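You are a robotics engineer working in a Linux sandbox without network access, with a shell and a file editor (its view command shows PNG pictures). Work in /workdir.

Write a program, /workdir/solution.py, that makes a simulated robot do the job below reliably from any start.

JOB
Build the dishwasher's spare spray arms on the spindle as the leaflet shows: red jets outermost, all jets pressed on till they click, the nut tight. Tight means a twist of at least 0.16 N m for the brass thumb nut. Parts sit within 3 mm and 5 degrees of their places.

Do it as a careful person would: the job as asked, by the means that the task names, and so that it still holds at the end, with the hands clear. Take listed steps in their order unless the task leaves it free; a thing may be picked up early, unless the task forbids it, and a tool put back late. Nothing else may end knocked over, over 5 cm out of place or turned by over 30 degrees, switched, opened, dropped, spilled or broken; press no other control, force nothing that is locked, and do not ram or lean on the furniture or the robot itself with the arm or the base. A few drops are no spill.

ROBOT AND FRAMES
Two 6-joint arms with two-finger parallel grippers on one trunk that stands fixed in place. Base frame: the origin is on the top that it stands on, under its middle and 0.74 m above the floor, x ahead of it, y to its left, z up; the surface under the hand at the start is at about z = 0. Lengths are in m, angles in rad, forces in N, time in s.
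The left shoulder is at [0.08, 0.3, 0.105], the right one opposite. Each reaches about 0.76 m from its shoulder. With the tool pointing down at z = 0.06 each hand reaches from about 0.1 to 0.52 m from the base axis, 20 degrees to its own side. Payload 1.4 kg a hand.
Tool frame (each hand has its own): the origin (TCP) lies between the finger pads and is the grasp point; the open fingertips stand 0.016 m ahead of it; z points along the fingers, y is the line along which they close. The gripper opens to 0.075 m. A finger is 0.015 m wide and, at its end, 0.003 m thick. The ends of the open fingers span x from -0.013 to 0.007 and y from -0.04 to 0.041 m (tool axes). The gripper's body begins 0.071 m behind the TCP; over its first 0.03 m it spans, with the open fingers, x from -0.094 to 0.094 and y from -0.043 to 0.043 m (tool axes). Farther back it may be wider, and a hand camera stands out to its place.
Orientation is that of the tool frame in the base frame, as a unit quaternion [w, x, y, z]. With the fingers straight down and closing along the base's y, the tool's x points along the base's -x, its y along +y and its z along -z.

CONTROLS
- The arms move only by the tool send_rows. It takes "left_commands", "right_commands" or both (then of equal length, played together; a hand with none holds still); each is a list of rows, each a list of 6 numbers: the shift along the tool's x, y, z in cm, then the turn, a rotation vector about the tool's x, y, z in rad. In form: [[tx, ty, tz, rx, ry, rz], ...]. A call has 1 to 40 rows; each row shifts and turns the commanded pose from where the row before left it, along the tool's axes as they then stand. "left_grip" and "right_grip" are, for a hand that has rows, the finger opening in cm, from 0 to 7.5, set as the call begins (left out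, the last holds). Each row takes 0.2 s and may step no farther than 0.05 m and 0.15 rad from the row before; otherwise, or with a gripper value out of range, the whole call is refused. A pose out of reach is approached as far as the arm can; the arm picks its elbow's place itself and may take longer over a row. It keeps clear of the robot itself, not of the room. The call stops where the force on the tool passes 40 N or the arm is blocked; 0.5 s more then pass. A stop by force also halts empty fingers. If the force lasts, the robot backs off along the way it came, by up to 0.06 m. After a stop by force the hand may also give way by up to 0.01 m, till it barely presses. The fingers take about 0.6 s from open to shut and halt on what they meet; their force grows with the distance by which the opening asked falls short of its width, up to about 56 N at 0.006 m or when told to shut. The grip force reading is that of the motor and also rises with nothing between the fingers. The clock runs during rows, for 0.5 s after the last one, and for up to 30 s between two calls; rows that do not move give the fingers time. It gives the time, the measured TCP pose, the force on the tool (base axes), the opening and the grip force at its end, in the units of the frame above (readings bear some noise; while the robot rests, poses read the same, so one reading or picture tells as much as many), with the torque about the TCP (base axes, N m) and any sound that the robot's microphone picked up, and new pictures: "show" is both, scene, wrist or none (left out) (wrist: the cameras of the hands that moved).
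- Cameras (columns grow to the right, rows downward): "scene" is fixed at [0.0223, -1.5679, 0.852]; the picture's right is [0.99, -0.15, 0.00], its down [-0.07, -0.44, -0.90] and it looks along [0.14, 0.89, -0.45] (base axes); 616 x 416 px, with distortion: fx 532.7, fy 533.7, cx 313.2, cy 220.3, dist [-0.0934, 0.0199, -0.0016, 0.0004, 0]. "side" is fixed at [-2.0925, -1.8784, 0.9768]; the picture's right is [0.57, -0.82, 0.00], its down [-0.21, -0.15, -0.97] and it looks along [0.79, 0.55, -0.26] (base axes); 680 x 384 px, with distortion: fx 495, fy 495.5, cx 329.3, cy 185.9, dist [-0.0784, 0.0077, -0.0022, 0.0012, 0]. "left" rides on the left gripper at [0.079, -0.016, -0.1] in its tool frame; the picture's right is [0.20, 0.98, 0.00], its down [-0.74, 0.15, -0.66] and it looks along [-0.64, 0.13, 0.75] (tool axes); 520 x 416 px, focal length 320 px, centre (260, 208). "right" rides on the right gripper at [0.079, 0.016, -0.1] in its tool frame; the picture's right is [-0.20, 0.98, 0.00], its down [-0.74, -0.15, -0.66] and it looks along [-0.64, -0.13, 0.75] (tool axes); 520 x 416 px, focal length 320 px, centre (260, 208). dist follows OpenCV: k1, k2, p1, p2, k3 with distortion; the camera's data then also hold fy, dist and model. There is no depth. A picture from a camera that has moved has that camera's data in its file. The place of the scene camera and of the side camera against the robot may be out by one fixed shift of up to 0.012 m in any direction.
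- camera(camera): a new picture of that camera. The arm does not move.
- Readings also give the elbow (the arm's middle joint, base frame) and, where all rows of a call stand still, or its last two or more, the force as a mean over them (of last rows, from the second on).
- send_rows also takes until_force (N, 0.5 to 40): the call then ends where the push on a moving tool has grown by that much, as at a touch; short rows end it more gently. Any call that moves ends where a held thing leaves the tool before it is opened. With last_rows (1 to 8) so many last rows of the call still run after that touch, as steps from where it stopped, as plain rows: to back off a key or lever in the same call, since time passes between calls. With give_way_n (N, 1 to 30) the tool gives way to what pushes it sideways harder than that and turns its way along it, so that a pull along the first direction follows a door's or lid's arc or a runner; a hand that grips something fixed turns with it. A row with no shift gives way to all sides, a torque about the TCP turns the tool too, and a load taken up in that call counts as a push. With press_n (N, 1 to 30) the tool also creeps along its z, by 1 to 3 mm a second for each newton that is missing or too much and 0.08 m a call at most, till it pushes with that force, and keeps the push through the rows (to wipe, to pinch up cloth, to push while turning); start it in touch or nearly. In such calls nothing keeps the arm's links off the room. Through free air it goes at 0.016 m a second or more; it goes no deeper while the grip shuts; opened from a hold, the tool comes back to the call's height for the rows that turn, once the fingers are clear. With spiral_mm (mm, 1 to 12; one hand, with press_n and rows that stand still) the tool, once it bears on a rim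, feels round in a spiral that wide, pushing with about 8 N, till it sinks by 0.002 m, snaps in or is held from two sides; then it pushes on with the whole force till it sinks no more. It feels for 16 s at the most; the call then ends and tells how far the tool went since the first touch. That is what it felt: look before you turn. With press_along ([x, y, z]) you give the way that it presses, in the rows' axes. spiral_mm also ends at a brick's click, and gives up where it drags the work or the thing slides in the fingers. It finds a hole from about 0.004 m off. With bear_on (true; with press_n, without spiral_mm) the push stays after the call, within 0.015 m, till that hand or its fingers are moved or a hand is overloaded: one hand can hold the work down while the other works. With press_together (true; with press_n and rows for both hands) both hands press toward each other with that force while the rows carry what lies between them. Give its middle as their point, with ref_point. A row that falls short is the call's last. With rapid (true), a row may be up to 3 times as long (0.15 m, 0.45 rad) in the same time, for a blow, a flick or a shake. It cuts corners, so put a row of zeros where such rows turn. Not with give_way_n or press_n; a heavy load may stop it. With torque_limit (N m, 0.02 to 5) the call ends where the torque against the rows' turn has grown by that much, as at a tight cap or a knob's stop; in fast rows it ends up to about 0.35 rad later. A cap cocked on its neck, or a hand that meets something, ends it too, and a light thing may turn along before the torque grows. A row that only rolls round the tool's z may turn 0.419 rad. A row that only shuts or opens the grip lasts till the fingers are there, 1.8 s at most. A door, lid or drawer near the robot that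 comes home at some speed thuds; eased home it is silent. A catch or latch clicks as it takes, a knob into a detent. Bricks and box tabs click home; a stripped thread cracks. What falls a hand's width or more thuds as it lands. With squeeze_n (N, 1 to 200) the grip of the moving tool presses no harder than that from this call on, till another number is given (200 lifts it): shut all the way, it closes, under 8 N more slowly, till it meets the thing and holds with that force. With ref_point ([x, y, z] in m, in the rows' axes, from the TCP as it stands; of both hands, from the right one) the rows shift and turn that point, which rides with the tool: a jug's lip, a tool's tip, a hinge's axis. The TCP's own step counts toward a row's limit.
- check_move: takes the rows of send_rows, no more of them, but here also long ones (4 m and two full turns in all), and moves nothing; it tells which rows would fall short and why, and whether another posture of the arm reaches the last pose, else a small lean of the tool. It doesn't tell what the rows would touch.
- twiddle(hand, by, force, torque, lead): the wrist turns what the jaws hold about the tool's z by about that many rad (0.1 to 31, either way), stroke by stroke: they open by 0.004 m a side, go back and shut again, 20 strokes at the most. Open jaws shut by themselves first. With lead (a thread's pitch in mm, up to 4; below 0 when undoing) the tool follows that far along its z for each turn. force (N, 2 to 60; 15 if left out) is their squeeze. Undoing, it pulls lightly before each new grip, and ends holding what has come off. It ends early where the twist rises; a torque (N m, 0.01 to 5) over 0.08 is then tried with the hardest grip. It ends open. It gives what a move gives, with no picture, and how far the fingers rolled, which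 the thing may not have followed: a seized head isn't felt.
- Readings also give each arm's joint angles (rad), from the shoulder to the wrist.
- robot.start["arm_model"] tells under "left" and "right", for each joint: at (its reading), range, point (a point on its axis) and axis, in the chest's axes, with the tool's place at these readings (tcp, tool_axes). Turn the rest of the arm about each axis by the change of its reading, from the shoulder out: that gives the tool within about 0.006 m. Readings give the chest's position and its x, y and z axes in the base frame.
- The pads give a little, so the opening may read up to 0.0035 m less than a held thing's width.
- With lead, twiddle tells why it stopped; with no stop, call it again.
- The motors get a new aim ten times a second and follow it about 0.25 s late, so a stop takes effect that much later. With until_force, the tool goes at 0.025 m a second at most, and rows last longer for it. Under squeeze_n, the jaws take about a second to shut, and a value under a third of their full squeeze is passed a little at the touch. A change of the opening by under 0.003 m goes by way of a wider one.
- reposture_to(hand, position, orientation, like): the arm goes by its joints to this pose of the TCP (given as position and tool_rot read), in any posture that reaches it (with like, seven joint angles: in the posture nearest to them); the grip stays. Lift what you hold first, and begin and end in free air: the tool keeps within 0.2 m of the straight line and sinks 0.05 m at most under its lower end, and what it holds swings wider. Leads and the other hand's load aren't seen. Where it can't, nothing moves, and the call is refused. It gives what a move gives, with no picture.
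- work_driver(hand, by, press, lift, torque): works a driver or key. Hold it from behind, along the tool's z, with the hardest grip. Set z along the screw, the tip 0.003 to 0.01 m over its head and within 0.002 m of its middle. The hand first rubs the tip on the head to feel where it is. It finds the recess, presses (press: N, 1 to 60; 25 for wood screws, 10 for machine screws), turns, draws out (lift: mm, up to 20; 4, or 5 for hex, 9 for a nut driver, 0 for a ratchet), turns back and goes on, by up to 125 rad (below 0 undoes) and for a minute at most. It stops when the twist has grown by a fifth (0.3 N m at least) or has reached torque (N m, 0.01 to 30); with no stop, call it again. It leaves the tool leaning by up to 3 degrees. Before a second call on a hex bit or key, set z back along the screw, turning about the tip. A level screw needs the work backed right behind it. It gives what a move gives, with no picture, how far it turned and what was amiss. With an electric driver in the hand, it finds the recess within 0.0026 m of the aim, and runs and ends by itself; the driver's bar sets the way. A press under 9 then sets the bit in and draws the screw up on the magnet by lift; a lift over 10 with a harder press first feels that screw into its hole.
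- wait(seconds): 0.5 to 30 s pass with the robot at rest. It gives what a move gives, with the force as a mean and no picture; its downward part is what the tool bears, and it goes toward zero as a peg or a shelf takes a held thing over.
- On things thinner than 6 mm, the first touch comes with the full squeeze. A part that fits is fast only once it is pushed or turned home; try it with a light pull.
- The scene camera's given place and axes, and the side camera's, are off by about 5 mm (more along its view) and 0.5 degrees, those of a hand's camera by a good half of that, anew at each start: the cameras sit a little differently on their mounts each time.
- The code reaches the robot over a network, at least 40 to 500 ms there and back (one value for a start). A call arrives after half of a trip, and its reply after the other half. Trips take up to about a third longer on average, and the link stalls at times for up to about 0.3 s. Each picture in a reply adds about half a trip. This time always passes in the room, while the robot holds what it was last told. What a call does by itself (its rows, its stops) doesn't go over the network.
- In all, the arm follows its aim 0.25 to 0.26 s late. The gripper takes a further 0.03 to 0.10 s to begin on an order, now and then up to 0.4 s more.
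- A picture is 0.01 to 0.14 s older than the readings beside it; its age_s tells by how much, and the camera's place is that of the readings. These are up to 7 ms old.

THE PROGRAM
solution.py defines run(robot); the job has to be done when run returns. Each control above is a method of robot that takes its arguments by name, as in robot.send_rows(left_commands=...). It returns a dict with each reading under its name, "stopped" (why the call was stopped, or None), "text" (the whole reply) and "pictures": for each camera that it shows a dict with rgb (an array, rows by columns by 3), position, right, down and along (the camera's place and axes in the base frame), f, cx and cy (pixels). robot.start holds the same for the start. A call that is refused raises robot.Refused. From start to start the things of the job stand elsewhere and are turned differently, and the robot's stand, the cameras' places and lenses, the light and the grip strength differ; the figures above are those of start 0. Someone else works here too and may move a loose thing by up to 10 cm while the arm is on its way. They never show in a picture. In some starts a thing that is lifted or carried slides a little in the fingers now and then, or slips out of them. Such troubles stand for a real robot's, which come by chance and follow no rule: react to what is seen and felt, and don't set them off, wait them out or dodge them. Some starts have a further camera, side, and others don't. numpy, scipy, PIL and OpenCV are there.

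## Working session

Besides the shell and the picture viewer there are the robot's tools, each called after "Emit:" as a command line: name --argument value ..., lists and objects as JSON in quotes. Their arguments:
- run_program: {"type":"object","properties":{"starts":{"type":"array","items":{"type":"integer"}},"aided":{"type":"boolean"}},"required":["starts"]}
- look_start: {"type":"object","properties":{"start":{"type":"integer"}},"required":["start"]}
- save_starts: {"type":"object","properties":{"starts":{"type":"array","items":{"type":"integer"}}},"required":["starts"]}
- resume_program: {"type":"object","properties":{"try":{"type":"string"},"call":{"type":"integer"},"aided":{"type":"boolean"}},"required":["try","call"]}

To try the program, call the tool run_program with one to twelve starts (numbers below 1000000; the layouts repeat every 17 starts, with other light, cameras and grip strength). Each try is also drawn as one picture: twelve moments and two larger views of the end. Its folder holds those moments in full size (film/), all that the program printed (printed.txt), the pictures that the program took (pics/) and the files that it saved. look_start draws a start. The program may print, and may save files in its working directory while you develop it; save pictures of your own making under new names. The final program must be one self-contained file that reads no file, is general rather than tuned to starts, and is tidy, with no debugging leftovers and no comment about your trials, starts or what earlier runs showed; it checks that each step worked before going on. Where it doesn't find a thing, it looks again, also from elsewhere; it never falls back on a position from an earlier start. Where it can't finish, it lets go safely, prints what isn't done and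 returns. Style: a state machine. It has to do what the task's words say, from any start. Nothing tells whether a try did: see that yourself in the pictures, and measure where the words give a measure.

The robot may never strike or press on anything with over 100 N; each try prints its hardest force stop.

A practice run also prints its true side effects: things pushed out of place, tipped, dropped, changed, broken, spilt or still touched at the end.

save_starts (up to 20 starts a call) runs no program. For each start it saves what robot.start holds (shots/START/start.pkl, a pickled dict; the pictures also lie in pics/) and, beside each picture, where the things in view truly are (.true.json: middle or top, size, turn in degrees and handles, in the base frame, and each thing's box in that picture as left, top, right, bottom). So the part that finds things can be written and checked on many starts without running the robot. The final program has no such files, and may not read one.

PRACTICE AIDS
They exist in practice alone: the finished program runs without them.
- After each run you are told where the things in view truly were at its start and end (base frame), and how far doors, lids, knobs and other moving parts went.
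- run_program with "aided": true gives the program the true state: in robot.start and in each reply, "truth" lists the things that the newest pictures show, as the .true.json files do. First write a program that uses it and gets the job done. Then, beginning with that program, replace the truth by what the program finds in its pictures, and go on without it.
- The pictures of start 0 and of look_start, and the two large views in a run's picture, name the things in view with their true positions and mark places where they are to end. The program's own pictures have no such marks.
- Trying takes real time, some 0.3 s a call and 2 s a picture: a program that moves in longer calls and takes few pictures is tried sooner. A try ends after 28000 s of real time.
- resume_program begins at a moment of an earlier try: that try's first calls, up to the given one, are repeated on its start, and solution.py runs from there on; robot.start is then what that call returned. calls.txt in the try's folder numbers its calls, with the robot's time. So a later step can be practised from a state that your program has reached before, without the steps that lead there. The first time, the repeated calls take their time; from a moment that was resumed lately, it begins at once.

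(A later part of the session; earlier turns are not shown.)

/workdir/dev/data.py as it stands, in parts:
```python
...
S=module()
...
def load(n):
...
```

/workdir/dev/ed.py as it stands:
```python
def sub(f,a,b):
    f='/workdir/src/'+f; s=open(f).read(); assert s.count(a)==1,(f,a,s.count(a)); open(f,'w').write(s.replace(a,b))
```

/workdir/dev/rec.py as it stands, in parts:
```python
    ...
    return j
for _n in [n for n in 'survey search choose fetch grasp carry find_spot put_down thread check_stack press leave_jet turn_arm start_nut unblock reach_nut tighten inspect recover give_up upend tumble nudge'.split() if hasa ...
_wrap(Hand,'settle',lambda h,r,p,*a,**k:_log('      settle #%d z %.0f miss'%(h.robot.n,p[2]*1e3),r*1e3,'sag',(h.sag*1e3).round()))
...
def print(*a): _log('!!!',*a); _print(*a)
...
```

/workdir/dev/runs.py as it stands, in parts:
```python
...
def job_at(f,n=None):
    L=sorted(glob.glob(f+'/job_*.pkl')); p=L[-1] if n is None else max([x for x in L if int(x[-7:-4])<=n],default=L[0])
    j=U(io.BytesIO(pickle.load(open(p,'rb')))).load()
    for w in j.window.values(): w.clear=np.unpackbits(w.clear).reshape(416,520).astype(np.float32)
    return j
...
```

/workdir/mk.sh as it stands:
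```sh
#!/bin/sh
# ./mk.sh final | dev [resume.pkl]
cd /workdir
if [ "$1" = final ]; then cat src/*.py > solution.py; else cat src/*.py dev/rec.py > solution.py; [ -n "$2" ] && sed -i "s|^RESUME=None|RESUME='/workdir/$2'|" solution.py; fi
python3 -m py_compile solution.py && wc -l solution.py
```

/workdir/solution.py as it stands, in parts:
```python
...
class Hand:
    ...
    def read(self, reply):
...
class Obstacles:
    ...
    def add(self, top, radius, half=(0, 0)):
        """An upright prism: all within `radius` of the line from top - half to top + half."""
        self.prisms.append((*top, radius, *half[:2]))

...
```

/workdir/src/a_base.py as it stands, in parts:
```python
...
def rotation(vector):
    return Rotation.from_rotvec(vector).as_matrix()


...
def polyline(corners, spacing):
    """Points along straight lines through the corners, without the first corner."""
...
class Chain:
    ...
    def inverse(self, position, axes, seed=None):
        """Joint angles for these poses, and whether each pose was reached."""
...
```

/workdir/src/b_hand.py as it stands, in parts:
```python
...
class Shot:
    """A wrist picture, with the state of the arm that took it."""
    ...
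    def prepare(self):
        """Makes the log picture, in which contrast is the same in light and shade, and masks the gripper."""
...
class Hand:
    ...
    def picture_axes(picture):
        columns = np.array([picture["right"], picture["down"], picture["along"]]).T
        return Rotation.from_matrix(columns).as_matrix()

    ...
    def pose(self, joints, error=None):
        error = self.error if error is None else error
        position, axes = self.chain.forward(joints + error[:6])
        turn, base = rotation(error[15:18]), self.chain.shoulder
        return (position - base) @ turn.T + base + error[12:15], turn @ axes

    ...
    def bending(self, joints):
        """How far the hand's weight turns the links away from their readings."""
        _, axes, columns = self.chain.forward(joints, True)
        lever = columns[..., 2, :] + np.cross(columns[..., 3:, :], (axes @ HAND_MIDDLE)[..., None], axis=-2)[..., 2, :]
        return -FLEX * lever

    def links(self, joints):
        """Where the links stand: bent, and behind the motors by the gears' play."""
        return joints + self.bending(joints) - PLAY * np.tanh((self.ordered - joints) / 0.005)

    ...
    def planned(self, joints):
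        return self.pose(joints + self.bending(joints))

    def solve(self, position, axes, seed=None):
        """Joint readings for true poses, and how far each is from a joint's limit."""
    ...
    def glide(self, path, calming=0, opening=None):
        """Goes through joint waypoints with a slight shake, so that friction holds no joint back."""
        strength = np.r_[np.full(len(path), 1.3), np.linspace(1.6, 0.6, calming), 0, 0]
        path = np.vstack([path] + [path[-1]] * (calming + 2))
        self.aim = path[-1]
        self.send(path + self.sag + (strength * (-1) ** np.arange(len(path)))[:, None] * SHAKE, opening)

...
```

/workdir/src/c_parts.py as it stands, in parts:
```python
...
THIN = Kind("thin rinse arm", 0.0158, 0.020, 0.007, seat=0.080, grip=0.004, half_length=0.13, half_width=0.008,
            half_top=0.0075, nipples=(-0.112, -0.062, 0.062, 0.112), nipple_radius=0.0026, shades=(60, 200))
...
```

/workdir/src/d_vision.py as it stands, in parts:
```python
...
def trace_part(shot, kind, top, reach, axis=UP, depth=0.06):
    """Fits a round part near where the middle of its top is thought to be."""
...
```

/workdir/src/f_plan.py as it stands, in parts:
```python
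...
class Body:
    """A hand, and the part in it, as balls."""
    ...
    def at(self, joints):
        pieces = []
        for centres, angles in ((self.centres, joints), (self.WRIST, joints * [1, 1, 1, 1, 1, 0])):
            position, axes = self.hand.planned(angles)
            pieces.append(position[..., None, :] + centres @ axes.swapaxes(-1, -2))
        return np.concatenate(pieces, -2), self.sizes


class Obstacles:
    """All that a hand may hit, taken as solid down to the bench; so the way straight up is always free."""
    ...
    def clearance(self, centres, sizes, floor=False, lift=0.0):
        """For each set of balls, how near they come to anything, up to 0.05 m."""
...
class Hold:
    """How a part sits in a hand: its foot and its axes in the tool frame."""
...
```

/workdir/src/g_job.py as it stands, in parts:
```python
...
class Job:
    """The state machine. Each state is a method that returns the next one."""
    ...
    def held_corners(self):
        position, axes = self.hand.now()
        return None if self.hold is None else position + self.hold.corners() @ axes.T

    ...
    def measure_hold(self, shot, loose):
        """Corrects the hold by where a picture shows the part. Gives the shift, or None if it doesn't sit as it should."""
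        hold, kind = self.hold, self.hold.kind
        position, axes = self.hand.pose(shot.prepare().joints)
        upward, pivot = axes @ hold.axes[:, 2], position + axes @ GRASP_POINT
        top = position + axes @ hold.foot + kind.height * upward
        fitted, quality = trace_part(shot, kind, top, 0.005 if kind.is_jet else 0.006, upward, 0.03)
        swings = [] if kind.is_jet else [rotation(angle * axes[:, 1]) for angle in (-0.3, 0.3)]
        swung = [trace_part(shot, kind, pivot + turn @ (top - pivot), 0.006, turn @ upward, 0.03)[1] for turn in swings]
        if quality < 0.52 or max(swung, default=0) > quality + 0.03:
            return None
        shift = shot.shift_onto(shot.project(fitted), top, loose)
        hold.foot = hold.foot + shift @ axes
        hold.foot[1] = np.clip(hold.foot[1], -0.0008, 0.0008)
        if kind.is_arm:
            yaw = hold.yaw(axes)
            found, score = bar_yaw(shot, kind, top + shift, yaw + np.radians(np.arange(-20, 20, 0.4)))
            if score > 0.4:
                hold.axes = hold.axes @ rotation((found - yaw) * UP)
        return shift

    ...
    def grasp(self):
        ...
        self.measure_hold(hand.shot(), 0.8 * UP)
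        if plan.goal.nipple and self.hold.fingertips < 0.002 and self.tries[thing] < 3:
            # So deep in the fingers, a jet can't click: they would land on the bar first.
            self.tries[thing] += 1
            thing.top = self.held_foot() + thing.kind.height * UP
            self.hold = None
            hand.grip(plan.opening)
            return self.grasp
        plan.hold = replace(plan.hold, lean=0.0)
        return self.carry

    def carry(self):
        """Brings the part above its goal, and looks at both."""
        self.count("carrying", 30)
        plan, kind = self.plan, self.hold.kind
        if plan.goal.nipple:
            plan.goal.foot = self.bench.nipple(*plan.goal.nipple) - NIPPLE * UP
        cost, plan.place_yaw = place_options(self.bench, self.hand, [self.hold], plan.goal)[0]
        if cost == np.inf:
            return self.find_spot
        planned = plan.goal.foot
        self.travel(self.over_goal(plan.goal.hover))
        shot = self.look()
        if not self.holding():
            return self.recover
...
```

View /tmp/m.png

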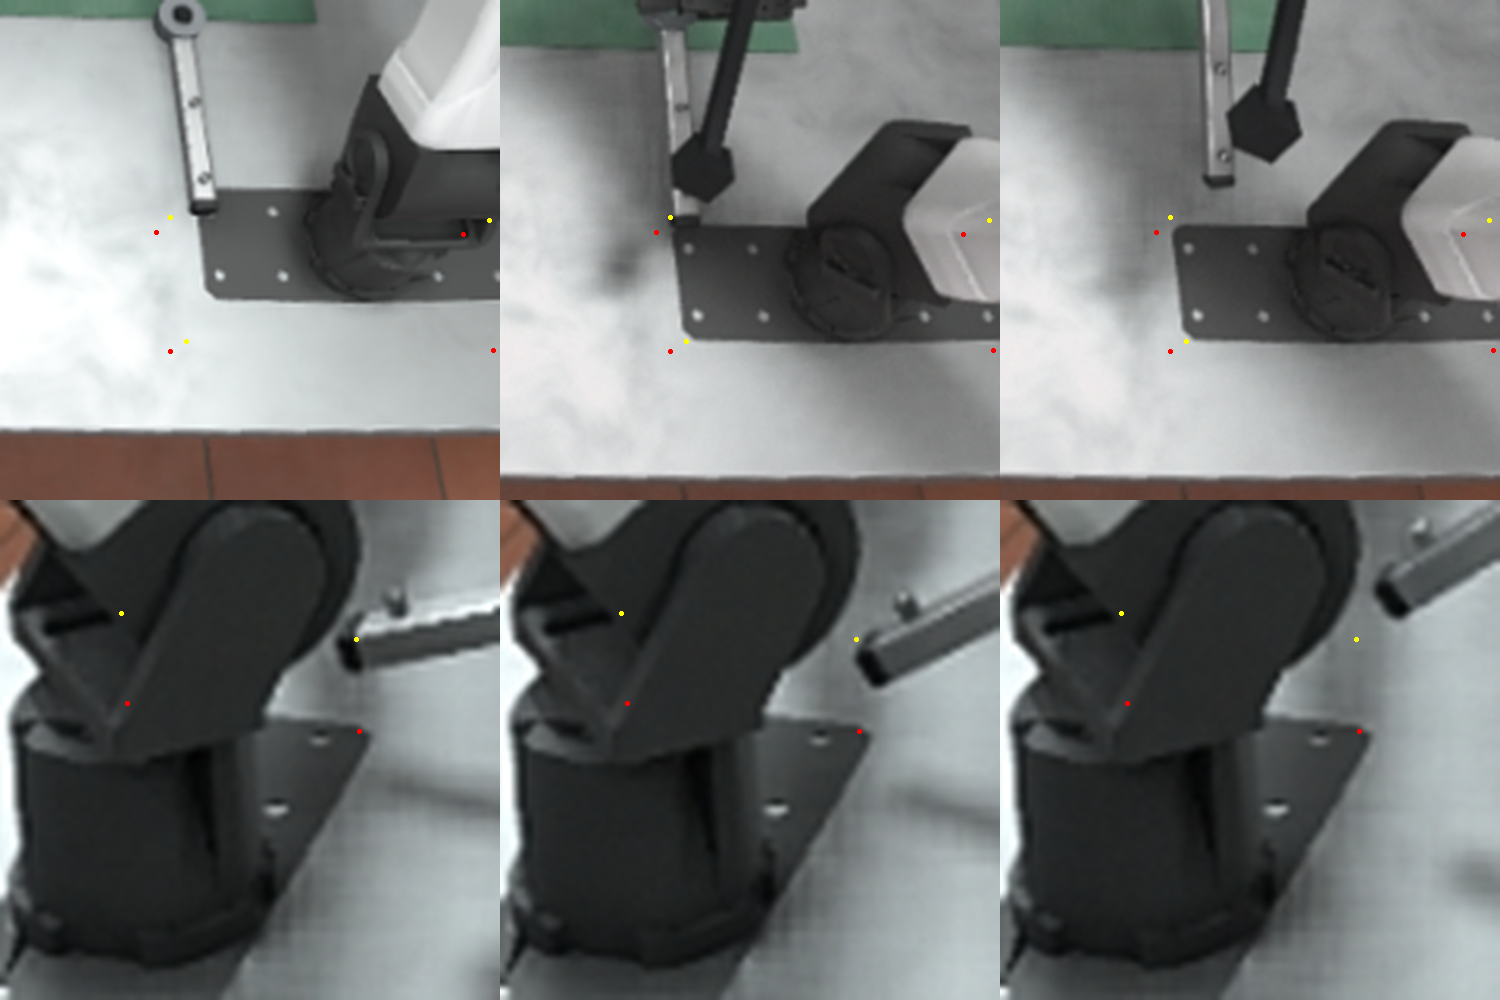

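```bash
cd /workdir; cat src/d_vision.py | sed -n 1,150p; grep -n "def part_corners" -A14 src/*.py; grep -n "^[A-Z_, ]* = " src/e_bench.py
```

```text
# ---------------------------------------------------------------------------- finding things in a picture

# Where the top of a small part may point: up, down, or any level way.
ATTITUDES = np.vstack([UP, -UP, level(np.radians(np.arange(0, 360, 15)))])


def colour_masks(rgb):
    red, green, blue = np.moveaxis(rgb.astype(np.float32) + 4, -1, 0)
    return {BLUE: (blue > 1.25 * green) & (blue > 1.7 * red),
            RED: (red > 1.6 * green) & (red > 1.5 * blue),
            YELLOW: (green > 1.6 * blue) & (red > 0.95 * green) & (red < 1.6 * green),
            NUT: (green > 1.35 * blue) & (red > 0.9 * green) & (red < 1.7 * green),
            BUSH: (green < 80) & (green < 1.3 * red) & ~is_mat(rgb),
            RING: (green > 95) & ~is_mat(rgb)}


def is_mat(rgb):
    red, green, blue = np.moveaxis(rgb.astype(np.float32) + 4, -1, 0)
    return (green > 1.12 * red) & (green * green > 1.25 * red * blue) & (green > 0.95 * blue)


def circle(centre, radius, axis=UP, count=32):
    """Points on a circle, and its tangents there."""
    first = unit(np.cross(axis, [0.0, 1.0, 0.0] if abs(axis[1]) < 0.9 else [1.0, 0.0, 0.0]))
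    angles = np.linspace(0, 2 * np.pi, count, endpoint=False)[:, None]
    outward = np.cos(angles) * first + np.sin(angles) * np.cross(axis, first)
    return centre + radius * outward, np.cross(axis, outward)


def find_dot(shot, point, radius, reach):
    """The darkest dot of this radius within `reach` of a point: its pixel and its contrast."""
    pixel, scale = shot.project(point), shot.scale(point)
    blur = max(0.7, 0.62 * radius * scale * np.sqrt(shot.steepness(point)))
    half = int(reach * scale + 5 * blur + 3)
    if not shot.sees(pixel):
        return pixel, 0.0
    patch = cv2.getRectSubPix(shot.tones.max(2), (2 * half + 1,) * 2, tuple(pixel.tolist()))
    contrast = cv2.GaussianBlur(patch, (0, 0), 1.8 * blur) - cv2.GaussianBlur(patch, (0, 0), blur)
    rows, columns = np.mgrid[-half:half + 1, -half:half + 1]
    peaks = (contrast == cv2.dilate(contrast, None)) & (np.hypot(rows, columns) <= reach * scale + 1)
    if not peaks.any():
        return pixel, 0.0
    row, column = np.unravel_index(np.where(peaks, contrast, -9).argmax(), contrast.shape)
    fine = [0.5 * (a - c) / min(a + c - 2 * b, -1e-9)
            for a, b, c in (contrast[row, column - 1:column + 2], contrast[row - 1:row + 2, column])]
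    return pixel + [column - half, row - half] + fine, float(contrast[row, column])


def find_nipple(shot, arm, top):
    """The pixel of a nipple's top, a dark bore in a bright dome on a dark post; None if it isn't seen."""
    toward = shot.place - top
    rim = arm.nipple_radius * level(np.arctan2(toward[1], toward[0]) + np.array([-0.7, 0, 0.7]))
    probes = np.array([top + 0.1 * rim, top + 0.75 * rim - 0.0007 * UP, top + rim - 0.0045 * UP])
    steps = np.linspace(-0.004, 0.004, 41) * shot.scale(top)
    shifts = np.stack(np.meshgrid(steps, steps), -1).reshape(-1, 2)
    pixels = shot.project(probes)[:, :, None] + shifts
    grey = cv2.GaussianBlur(shot.tones.mean(2), (0, 0), 0.0003 * shot.scale(top))
    bore, dome, post = sample(grey, pixels).mean(1)
    score = np.sqrt(np.maximum(dome - bore, 0) * np.maximum(dome - post, 0)) * shot.sees(pixels[0, 1])
    return shot.project(top) + shifts[score.argmax()] if score.max() > 0.55 else None


def blobs(shot, kinds):
    """Patches in a small part's colour and of about its size: the kind, and its middle if it lies on the bench."""
    (height, width), masks = shot.rgb.shape[:2], colour_masks(shot.rgb)
    for kind in kinds:
        mask = cv2.morphologyEx(masks[kind].astype(np.uint8), cv2.MORPH_CLOSE, np.ones((3, 3)))
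        contours, family = cv2.findContours(mask, cv2.RETR_CCOMP, cv2.CHAIN_APPROX_NONE)
        for i, contour in enumerate(contours):
            if len(contour) < 20 or family[0, i, 3] >= 0:
                continue
            moments, pixels = cv2.moments(cv2.convexHull(contour)), contour[:, 0]
            if moments["m00"] < 40 or pixels.min() < 1 or (pixels.max(0) > [width - 2, height - 2]).any():
                continue
            middle = shot.at_height(np.array([moments["m10"], moments["m01"]]) / moments["m00"], 0.009)
            rims = [circle(middle + dz * UP, r * kind.radius, count=16)[0]
                    for r, dz in ((1, -0.007), (1, 0.005), (0.5, 0.008))]
            expected = cv2.contourArea(cv2.convexHull(np.float32(shot.project(np.vstack(rims)))))
            if shot.steepness(middle) > 0.4 and (0.6 if kind.is_jet else 0.25) < moments["m00"] / expected < 1.4 \
                    and cv2.contourArea(contour) > 0.75 * moments["m00"]:
                yield kind, middle


def find_jets(shot):
    """Upright jets, by their colour and the dark orifice on top."""
    for kind, middle in blobs(shot, (BLUE, RED, YELLOW)):
        pixel, contrast = find_dot(shot, middle + 0.008 * UP, kind.hole, 0.004)
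        if contrast > 0.04:
            yield kind, pixel


def jet_shows(shot, kind, centre, share):
    """Whether a ring round this point, of this share of a jet's radius, has the jet's colour."""
    return colour_masks(sample(shot.rgb, shot.project(circle(centre, share * kind.radius)[0])))[kind].mean() > 0.75


def girth(sections, heights):
    """The radius of a stack of cylinders at these heights. Cones bridge the gaps between them."""
    sections = np.array(sections)
    return np.interp(heights, np.maximum.accumulate(sections[:, 1:].ravel()), sections[:, 0].repeat(2), -1, -1)


def outline(shot, foot, sections, holes=(), axis=UP):
    """The visible edges of a stack of cylinders (radius, from, to): points and tangents."""
    across = unit(np.cross(axis, shot.place - foot))
    edges = [circle(foot + end * axis, hole, axis, 24) for hole, end in zip(holes, (0, sections[-1][2]))]
    for radius, low, high in sections:
        count = int(np.clip(radius * 2400, 16, 64))
        edges += [circle(foot + level_ * axis, radius, axis, count) for level_ in (low, high)]
        for side, level_ in product((-1, 1), np.arange(low + 0.002, high - 0.001, 0.003)):
            edges.append(([foot + level_ * axis + side * radius * across], [axis]))
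    points, tangents = (np.concatenate(part) for part in zip(*edges))
    toward = points[:, None] - foot + unit(shot.place - points)[:, None] * np.geomspace(0.001, 0.13, 24)[:, None]
    along = toward @ axis
    out = np.linalg.norm(toward - along[..., None] * axis, axis=-1)
    hidden = (out < girth(sections, along) - 2e-4).any(1)
    return points[~hidden], tangents[~hidden]


def trace(shot, points, tangents, anchor, reach, depth=0.06):
    """Shifts model edges onto the picture's edges, by up to `reach` across the line of sight and
    a share `depth` along it. Gives the anchor's new place and the share of the edges found."""
    pixels = shot.project(points)
    visible = shot.sees(pixels)
    if visible.mean() < 0.4:
        return anchor, 0.0
    points, tangents, pixels = points[visible], tangents[visible], pixels[visible]
    normals = unit(shot.project(points + 1e-4 * tangents) - pixels)[:, ::-1] * [1, -1]
    scale = shot.scale(anchor)
    moves = np.array([shot.axes[:, 0] / scale, shot.axes[:, 1] / scale, (anchor - shot.place) * depth / 3])
    gains = np.stack([((shot.project(points + move) - pixels) * normals).sum(1) for move in moves], 1)
    span = int(np.ceil(reach * scale))
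    width = int(1.5 * span + 3 * np.abs(gains[:, 2]).max()) + 3
    offsets = np.arange(-width, width + 0.1, 0.5)
    lines = pixels[:, None] + offsets[:, None] * normals[:, None]
    slope = np.linalg.norm(sample(shot.tones, lines + normals[:, None]) - sample(shot.tones, lines - normals[:, None]), axis=2)
    slope *= sample(cv2.erode(shot.clear, None, borderValue=0), lines)
    before, after = np.roll(slope, 1, 1), np.roll(slope, -1, 1)
    strength = ((slope >= before) & (slope > after)) * slope ** 2 / (slope ** 2 + 0.09 ** 2)
    places = offsets + 0.25 * (before - after) / np.minimum(before + after - 2 * slope, -1e-6)
    votes = cv2.GaussianBlur(strength, (9, 1), 1.6)
    steps = np.arange(-span, span + 1)
    trials = np.stack(np.meshgrid(steps, steps, np.arange(-3, 4)), -1).reshape(-1, 3)
    index = np.rint(2 * (trials @ gains.T + width)).astype(int).clip(0, len(offsets) - 1)
    shift = trials[votes[np.arange(len(points)), index].sum(1).argmax()].astype(float)
    for _ in range(4):
        miss = places - (gains @ shift)[:, None]
        weight = strength * np.exp(-0.5 * (miss / max(0.9, 0.0006 * scale)) ** 2)
src/e_bench.py:89:def part_corners(kind, foot, axes):
src/e_bench.py-90-    """Points on a part's outside; `axes` has its bar's direction first and its axis last."""
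src/e_bench.py-91-    rim = kind.radius * level(np.linspace(0, 2 * np.pi, 12, endpoint=False))
src/e_bench.py-92-    points = [rim, rim + kind.height * UP]
src/e_bench.py-93-    if kind.is_arm:
src/e_bench.py-94-        length = np.linspace(-kind.half_length, kind.half_length, 25)
src/e_bench.py-95-        points.append(list(product(length, (-kind.half_width, kind.half_width), (0, kind.height))))
src/e_bench.py-96-    return foot + np.concatenate(points) @ axes.T
src/e_bench.py-97-
src/e_bench.py-98-
src/e_bench.py-99-class Bench:
src/e_bench.py-100-    """Where everything is. Each picture also refines the calibration of the hand that took it."""
src/e_bench.py-101-
src/e_bench.py-102-    def __init__(self, hands):
src/e_bench.py-103-        self.hands = hands
7:LEAFLET_FOOT, LEAFLET_HALF_WIDTH, LEAFLET_HEIGHT, LEAFLET_LEAN = 0.149, 0.213, 0.27, np.radians(29)
8:WALL = 0.355
9:OWN_STRETCH = (-0.535, 0.385)
11:NEIGHBOURS = ((-0.18, 0.395, 9, 0.07, 0), (-0.14, 0.57, 9, 0.14, 0), (0.149, 0.51, 9, 0.27, LEAFLET_LEAN),
13:BENCH_GRID = np.array(list(product(np.arange(-0.36, 0.34, 0.02), np.arange(-0.52, 0.38, 0.02), [0.015])))
14:MAT_GRID = np.stack(np.meshgrid(np.arange(-125, 126), np.arange(-225, 226), 0, indexing="ij"), -1)[:, :, 0] * 0.002
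15:PIXELS = 320                     # about the focal length: turns bearings into pixels
```

```bash
cd /workdir; python3 - <<'E'
import sys; sys.path.insert(0,'dev')
from ed import sub
sub('g_job.py','''        plan.hold = replace(plan.hold, lean=0.0)
        return self.carry
''','''        plan.hold = replace(plan.hold, lean=0.0)
        return self.draw_out

    def draw_out(self):
        """Over an arm's mounting plate a part can't rise freely, so it is first drawn ahead, just off the bench."""
        hand, (x, y, _) = self.hand, self.held_corners().T
        depth = np.max((PLATE_FRONT - x) * (PLATE_SIDES[0] < np.abs(y)) * (np.abs(y) < PLATE_SIDES[1]))
        if depth > 0:
            position, axes = hand.planned(hand.aim)
            way = polyline(position + [[0, 0, 0], [0, 0, 0.01], [depth + 0.005, 0, 0.01]], 0.005)
            path, room = hand.solve(way, np.broadcast_to(axes, (len(way), 3, 3)), hand.aim)
            gaps = Obstacles(self.bench, hand).clearance(*Body(hand, hand.opening, self.hold).at(path))
            if room.min() > 0 and gaps.min() > min(gaps[0], 0.003) - 0.001:
                hand.glide(path, calming=3)
        return self.carry
''')
sub('e_bench.py','''WALL = 0.355
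''','''WALL = 0.355
''')
E
sed -n 1,18p src/e_bench.py; grep -n "def trace_part" -A10 src/d_vision.py
cat > dev/ev_swing.py <<'E'
import sys; sys.path.insert(0,'dev')
from runs import *
f='runs/045_start140'; j=job_at('runs/043_start140',400); h=j.hands[0]; links=pickle.load(open(f+'/links.pkl','rb')); print(links.keys())
hold=S.Hold.planned(S.THIN,0.45); hold.foot=np.array([4.8,0,22.4])*1e-3
for p in ['464','472','479','486']:
    pic=json.load(open(f'{f}/pics/{p}_right.json')); ax=h.picture_axes(pic)@h.mount[1].T
    q=h.chain.inverse(np.array(pic['position'])-ax@h.mount[0],ax,np.array([.75,-.6,2.4,.9,1.85,.76]))[0]
    s=S.Shot(h,cv2.imread(f'{f}/pics/{p}_right.png')[...,::-1].copy(),q+h.bending(q),0.031,pic['f'],np.array([259.5,207.5])).prepare()
    P,R=h.pose(s.joints); up=R@hold.axes[:,2]; piv=P+R@S.GRASP_POINT; top=P+R@hold.foot+S.THIN.height*up
    print(p,[ (a,round(S.trace_part(s,S.THIN,piv+S.rotation(a*R[:,1])@(top-piv),0.006,S.rotation(a*R[:,1])@up,0.03)[1],2)) for a in (-.7,-.55,-.3,0,.3,.55,.7)])
E
python3 dev/ev_swing.py
```

```text
# ---------------------------------------------------------------------------- the map of the bench

# The work place, measured from the spindle: the leaflet on its easel, the wall, and the
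# stretch of bench between the neighbouring kits.
LEAFLET_FOOT, LEAFLET_HALF_WIDTH, LEAFLET_HEIGHT, LEAFLET_LEAN = 0.149, 0.213, 0.27, np.radians(29)
WALL = 0.355
OWN_STRETCH = (-0.535, 0.385)
# Their room, as blocks that are open to the back: front, right, left, height and lean of the front.
NEIGHBOURS = ((-0.18, 0.395, 9, 0.07, 0), (-0.14, 0.57, 9, 0.14, 0), (0.149, 0.51, 9, 0.27, LEAFLET_LEAN),
              (-0.3, -9, -0.56, 0.12, 0), (0.06, -9, -0.58, 0.27, LEAFLET_LEAN))
BENCH_GRID = np.array(list(product(np.arange(-0.36, 0.34, 0.02), np.arange(-0.52, 0.38, 0.02), [0.015])))
MAT_GRID = np.stack(np.meshgrid(np.arange(-125, 126), np.arange(-225, 226), 0, indexing="ij"), -1)[:, :, 0] * 0.002
PIXELS = 320                     # about the focal length: turns bearings into pixels


@dataclass(eq=False)
156:def trace_part(shot, kind, top, reach, axis=UP, depth=0.06):
157-    """Fits a round part near where the middle of its top is thought to be."""
158-    if kind is SPINDLE:
159-        edges = outline(shot, top - 0.009 * UP, SPINDLE_SECTIONS[:2])
160-    else:
161-        edges = outline(shot, top - kind.height * axis, kind.sections, kind.holes, axis)
162-    return trace(shot, *edges, top, reach, depth)
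163-
164-
165-def top_colour(shot, kind, top):
166-    pixels = shot.project(circle(top, (kind.radius + kind.hole) / 2)[0])
dict_keys([406, 411])
464 [(-0.7, 0.39), (-0.55, 0.47), (-0.3, 0.46), (0, 0.73), (0.3, 0.48), (0.55, 0.42), (0.7, 0.4)]
472 [(-0.7, 0.47), (-0.55, 0.45), (-0.3, 0.79), (0, 0.5), (0.3, 0.5), (0.55, 0.45), (0.7, 0.42)]
479 [(-0.7, 0.75), (-0.55, 0.75), (-0.3, 0.51), (0, 0.49), (0.3, 0.42), (0.55, 0.43), (0.7, 0.47)]
486 [(-0.7, 0.79), (-0.55, 0.73), (-0.3, 0.49), (0, 0.5), (0.3, 0.45), (0.55, 0.43), (0.7, 0.5)]
```

```bash
cd /workdir; python3 - <<'E'
import sys; sys.path.insert(0,'dev')
from ed import sub
sub('e_bench.py','''BENCH_GRID = ''','''PLATE_FRONT, PLATE_SIDES = 0.105, (0.19, 0.41)      # the arms' mounting plates, from the robot's middle
BENCH_GRID = ''')
sub('g_job.py','''        swings = [] if kind.is_jet else [rotation(angle * axes[:, 1]) for angle in (-0.3, 0.3)]
''','''        angles = () if kind.is_jet else (-0.55, -0.3, 0.3, 0.55) if kind.is_arm else (-0.3, 0.3)
        swings = [rotation(angle * axes[:, 1]) for angle in angles]
''')
E
sed -i "s/fetch grasp carry/fetch grasp draw_out carry/" dev/rec.py
./mk.sh dev runs/043_start140/job_400.pkl; cat >> solution.py <<'E'

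_cs=Job.check_stack
def _c(self): _cs(self); return None
Job.check_stack=_c
E
```

```text
2483 solution.py
```

Emit:
resume_program --try "043_start140" --call 400 --aided true

```text
start 140: the program ran to its end; ended at 1167 s after 27 calls; force stops 0; side effects: none; picture: runs/046_start140/film.png
truly, at the start (base frame, m): slide ring middle [0.331, 0.377, 0.008], turned -8.0 degrees; wide wash arm middle [0.257, 0.211, 0.016], turned -89.0 degrees; spacer bush middle [0.281, -0.046, 0.011], turned -75.0 degrees; thin rinse arm middle [0.209, -0.202, 0.013], turned -179.0 degrees; brass thumb nut middle [0.424, -0.134, 0.011], turned -92.0 degrees; wash jet middle [0.376, 0.096, 0.011], turned 116.0 degrees; wash jet middle [0.346, -0.011, 0.011], turned -49.0 degrees; wash jet middle [0.304, 0.03, 0.011], turned 176.0 degrees; wash jet middle [0.415, 0.367, 0.011], turned 32.0 degrees; drive jet middle [0.417, 0.229, 0.011], turned -61.0 degrees; drive jet middle [0.448, -0.061, 0.011], turned 9.0 degrees; rinse jet middle [0.336, -0.26, 0.011], turned 174.0 degrees; rinse jet middle [0.364, 0.146, 0.011], turned 63.0 degrees; rinse jet middle [0.38, -0.075, 0.011], turned 167.0 degrees; rack tag middle [0.474, 0.453, 0.02], turned -90.0 degrees; push pin middle [0.409, 0.485, 0.024], turned -90.0 degrees
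truly, at the end (base frame, m): wide wash arm middle [0.389, 0.04, 0.051], turned -91.0 degrees; spacer bush middle [0.389, 0.04, 0.072], turned -120.0 degrees; thin rinse arm middle [0.389, 0.04, 0.09], turned -179.0 degrees; brass thumb nut middle [0.424, -0.134, 0.011], turned -92.0 degrees; wash jet middle [0.387, -0.053, 0.064], turned 146.0 degrees; wash jet middle [0.391, 0.133, 0.065], turned 18.0 degrees; wash jet middle [0.388, -0.015, 0.064], turned -178.0 degrees; wash jet middle [0.39, 0.095, 0.064], turned -60.0 degrees; drive jet middle [0.391, 0.171, 0.064], turned -143.0 degrees; drive jet middle [0.387, -0.091, 0.064], turned 91.0 degrees; rinse jet middle [0.238, -0.006, 0.011], turned -20.0 degrees; rinse jet middle [0.336, -0.26, 0.011], turned 174.0 degrees; rinse jet middle [0.236, -0.056, 0.011], turned 93.0 degrees; rinse jet middle [0.313, -0.105, 0.011], turned 166.0 degrees; push pin middle [0.259, 0.485, 0.024], turned -90.0 degrees; push pin middle [0.309, 0.485, 0.024], turned -90.0 degrees
not done: yellow rinse jet, brass thumb nut, tightening the nut
clock 1166.6 cpu 1 calls 427
```

```bash
cd /workdir; cut -c1-200 runs/046_start140/log.txt
```

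```text
#400 t=0 cpu=0 CHOOSE
   plan thin rinse arm right cost 0.7 tilt 0.45 open 46 at [ 209.2 -202.    20.8] yaw 358 -> [389.1  40.1  80. ] 
#400 t=0 cpu=1 FETCH
      settle #405 z 64 miss [-1.4 -0.5 -0. ] sag [ 3. -1.  0. -5.  4.  4.]
      look #406 spindle [] arms [] new []
    true-believed [-0.2 -0.2  2.2] tilt 1 yaw -179.0
#406 t=1104 cpu=1 GRASP
      settle #407 z 42 miss [ 0.  -0.2 -1.6] sag [ 6. -4. -3. -1.  6.  2.]
      settle #409 z 24 miss [-0.8 -0.4 -1. ] sag [-2. -4. -0. -5.  6.  1.]
      held #411 shift [-0.2  0.  -0.2] foot [ 4.4  0.  22.2] w 31.1 true-believed [-0.4  0.7  1.8] tilt 1 yaw -179.0
#411 t=1119 cpu=1 DRAW_OUT
#412 t=1123 cpu=1 CARRY
      settle #417 z 146 miss [-0.3 -1.   0.3] sag [  2. -20.  -8.  -5.   9.  -3.]
      look #418 spindle [] arms [('wide', 268.5, [(-91.0, 0)])] new []
      held #418 shift [0. 0. 0.] foot [ 4.4  0.  22.2] w 30.8 true-believed [-1.9  1.1  1.7] tilt 1 yaw -179.0
      goal shift [0. 0. 0.] 
#418 t=1138 cpu=1 THREAD
      settle #420 z 137 miss [-0.6  0.3  0.7] sag [ -3. -24.   7. -15.   5.  -5.]
      settle #421 z 125 miss [ 0.2 -1.4 -2.8] sag [ -3. -23.  -2. -10.   1.  -5.]
      settle #422 z 112 miss [ 1.1 -1.2  1.1] sag [ -2. -17. -10.  -2.  -4.  -3.]
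      settle #424 z 105 miss [ 0.9 -0.9 -0.4] sag [  2.  -8. -14.   2.  -9.   2.]
#426 t=1167 cpu=1 CHECK_STACK
      look #427 spindle [(array([-0.8,  0.2]), 0.81)] arms [('thin', 0.7, [(-179.0, 0)]), ('wide', 268.9, [(-91.0, 0)])] new []
!!! not done: yellow rinse jet, brass thumb nut, tightening the nut
```

```bash
cd /workdir; sed -i 's/\btrials\b/guesses/g' src/d_vision.py; grep -n "guesses" src/*.py; ./mk.sh final; cp -r src bak/src_047
python3 - <<'E'
import ast,re,collections
s=open('/workdir/solution.py').read(); t=ast.parse(s)
words=collections.Counter(re.findall(r'[A-Za-z_]\w*',s))
names=set()
for n in ast.walk(t):
    if isinstance(n,(ast.FunctionDef,ast.ClassDef)): names.add(n.name)
    if isinstance(n,ast.Name) and isinstance(n.ctx,ast.Store): names.add(n.id)
    if isinstance(n,ast.Attribute) and isinstance(n.ctx,ast.Store): names.add(n.attr)
    if isinstance(n,ast.alias): names.add(n.asname or n.name)
print('used once:',[n for n in names if words[n]<2]); print('longest line',max(map(len,s.splitlines())))
E
grep -n -i "truth\|pickle\|open(\|start [0-9]\|trial\|debug\|layout" solution.py; grep -n "print(" solution.py | wc -l
```

```text
src/d_vision.py:145:    guesses = np.stack(np.meshgrid(steps, steps, np.arange(-3, 4)), -1).reshape(-1, 3)
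src/d_vision.py:146:    index = np.rint(2 * (guesses @ gains.T + width)).astype(int).clip(0, len(offsets) - 1)
src/d_vision.py:147:    shift = guesses[votes[np.arange(len(points)), index].sum(1).argmax()].astype(float)
2375 solution.py
used once: []
longest line 128
15
```

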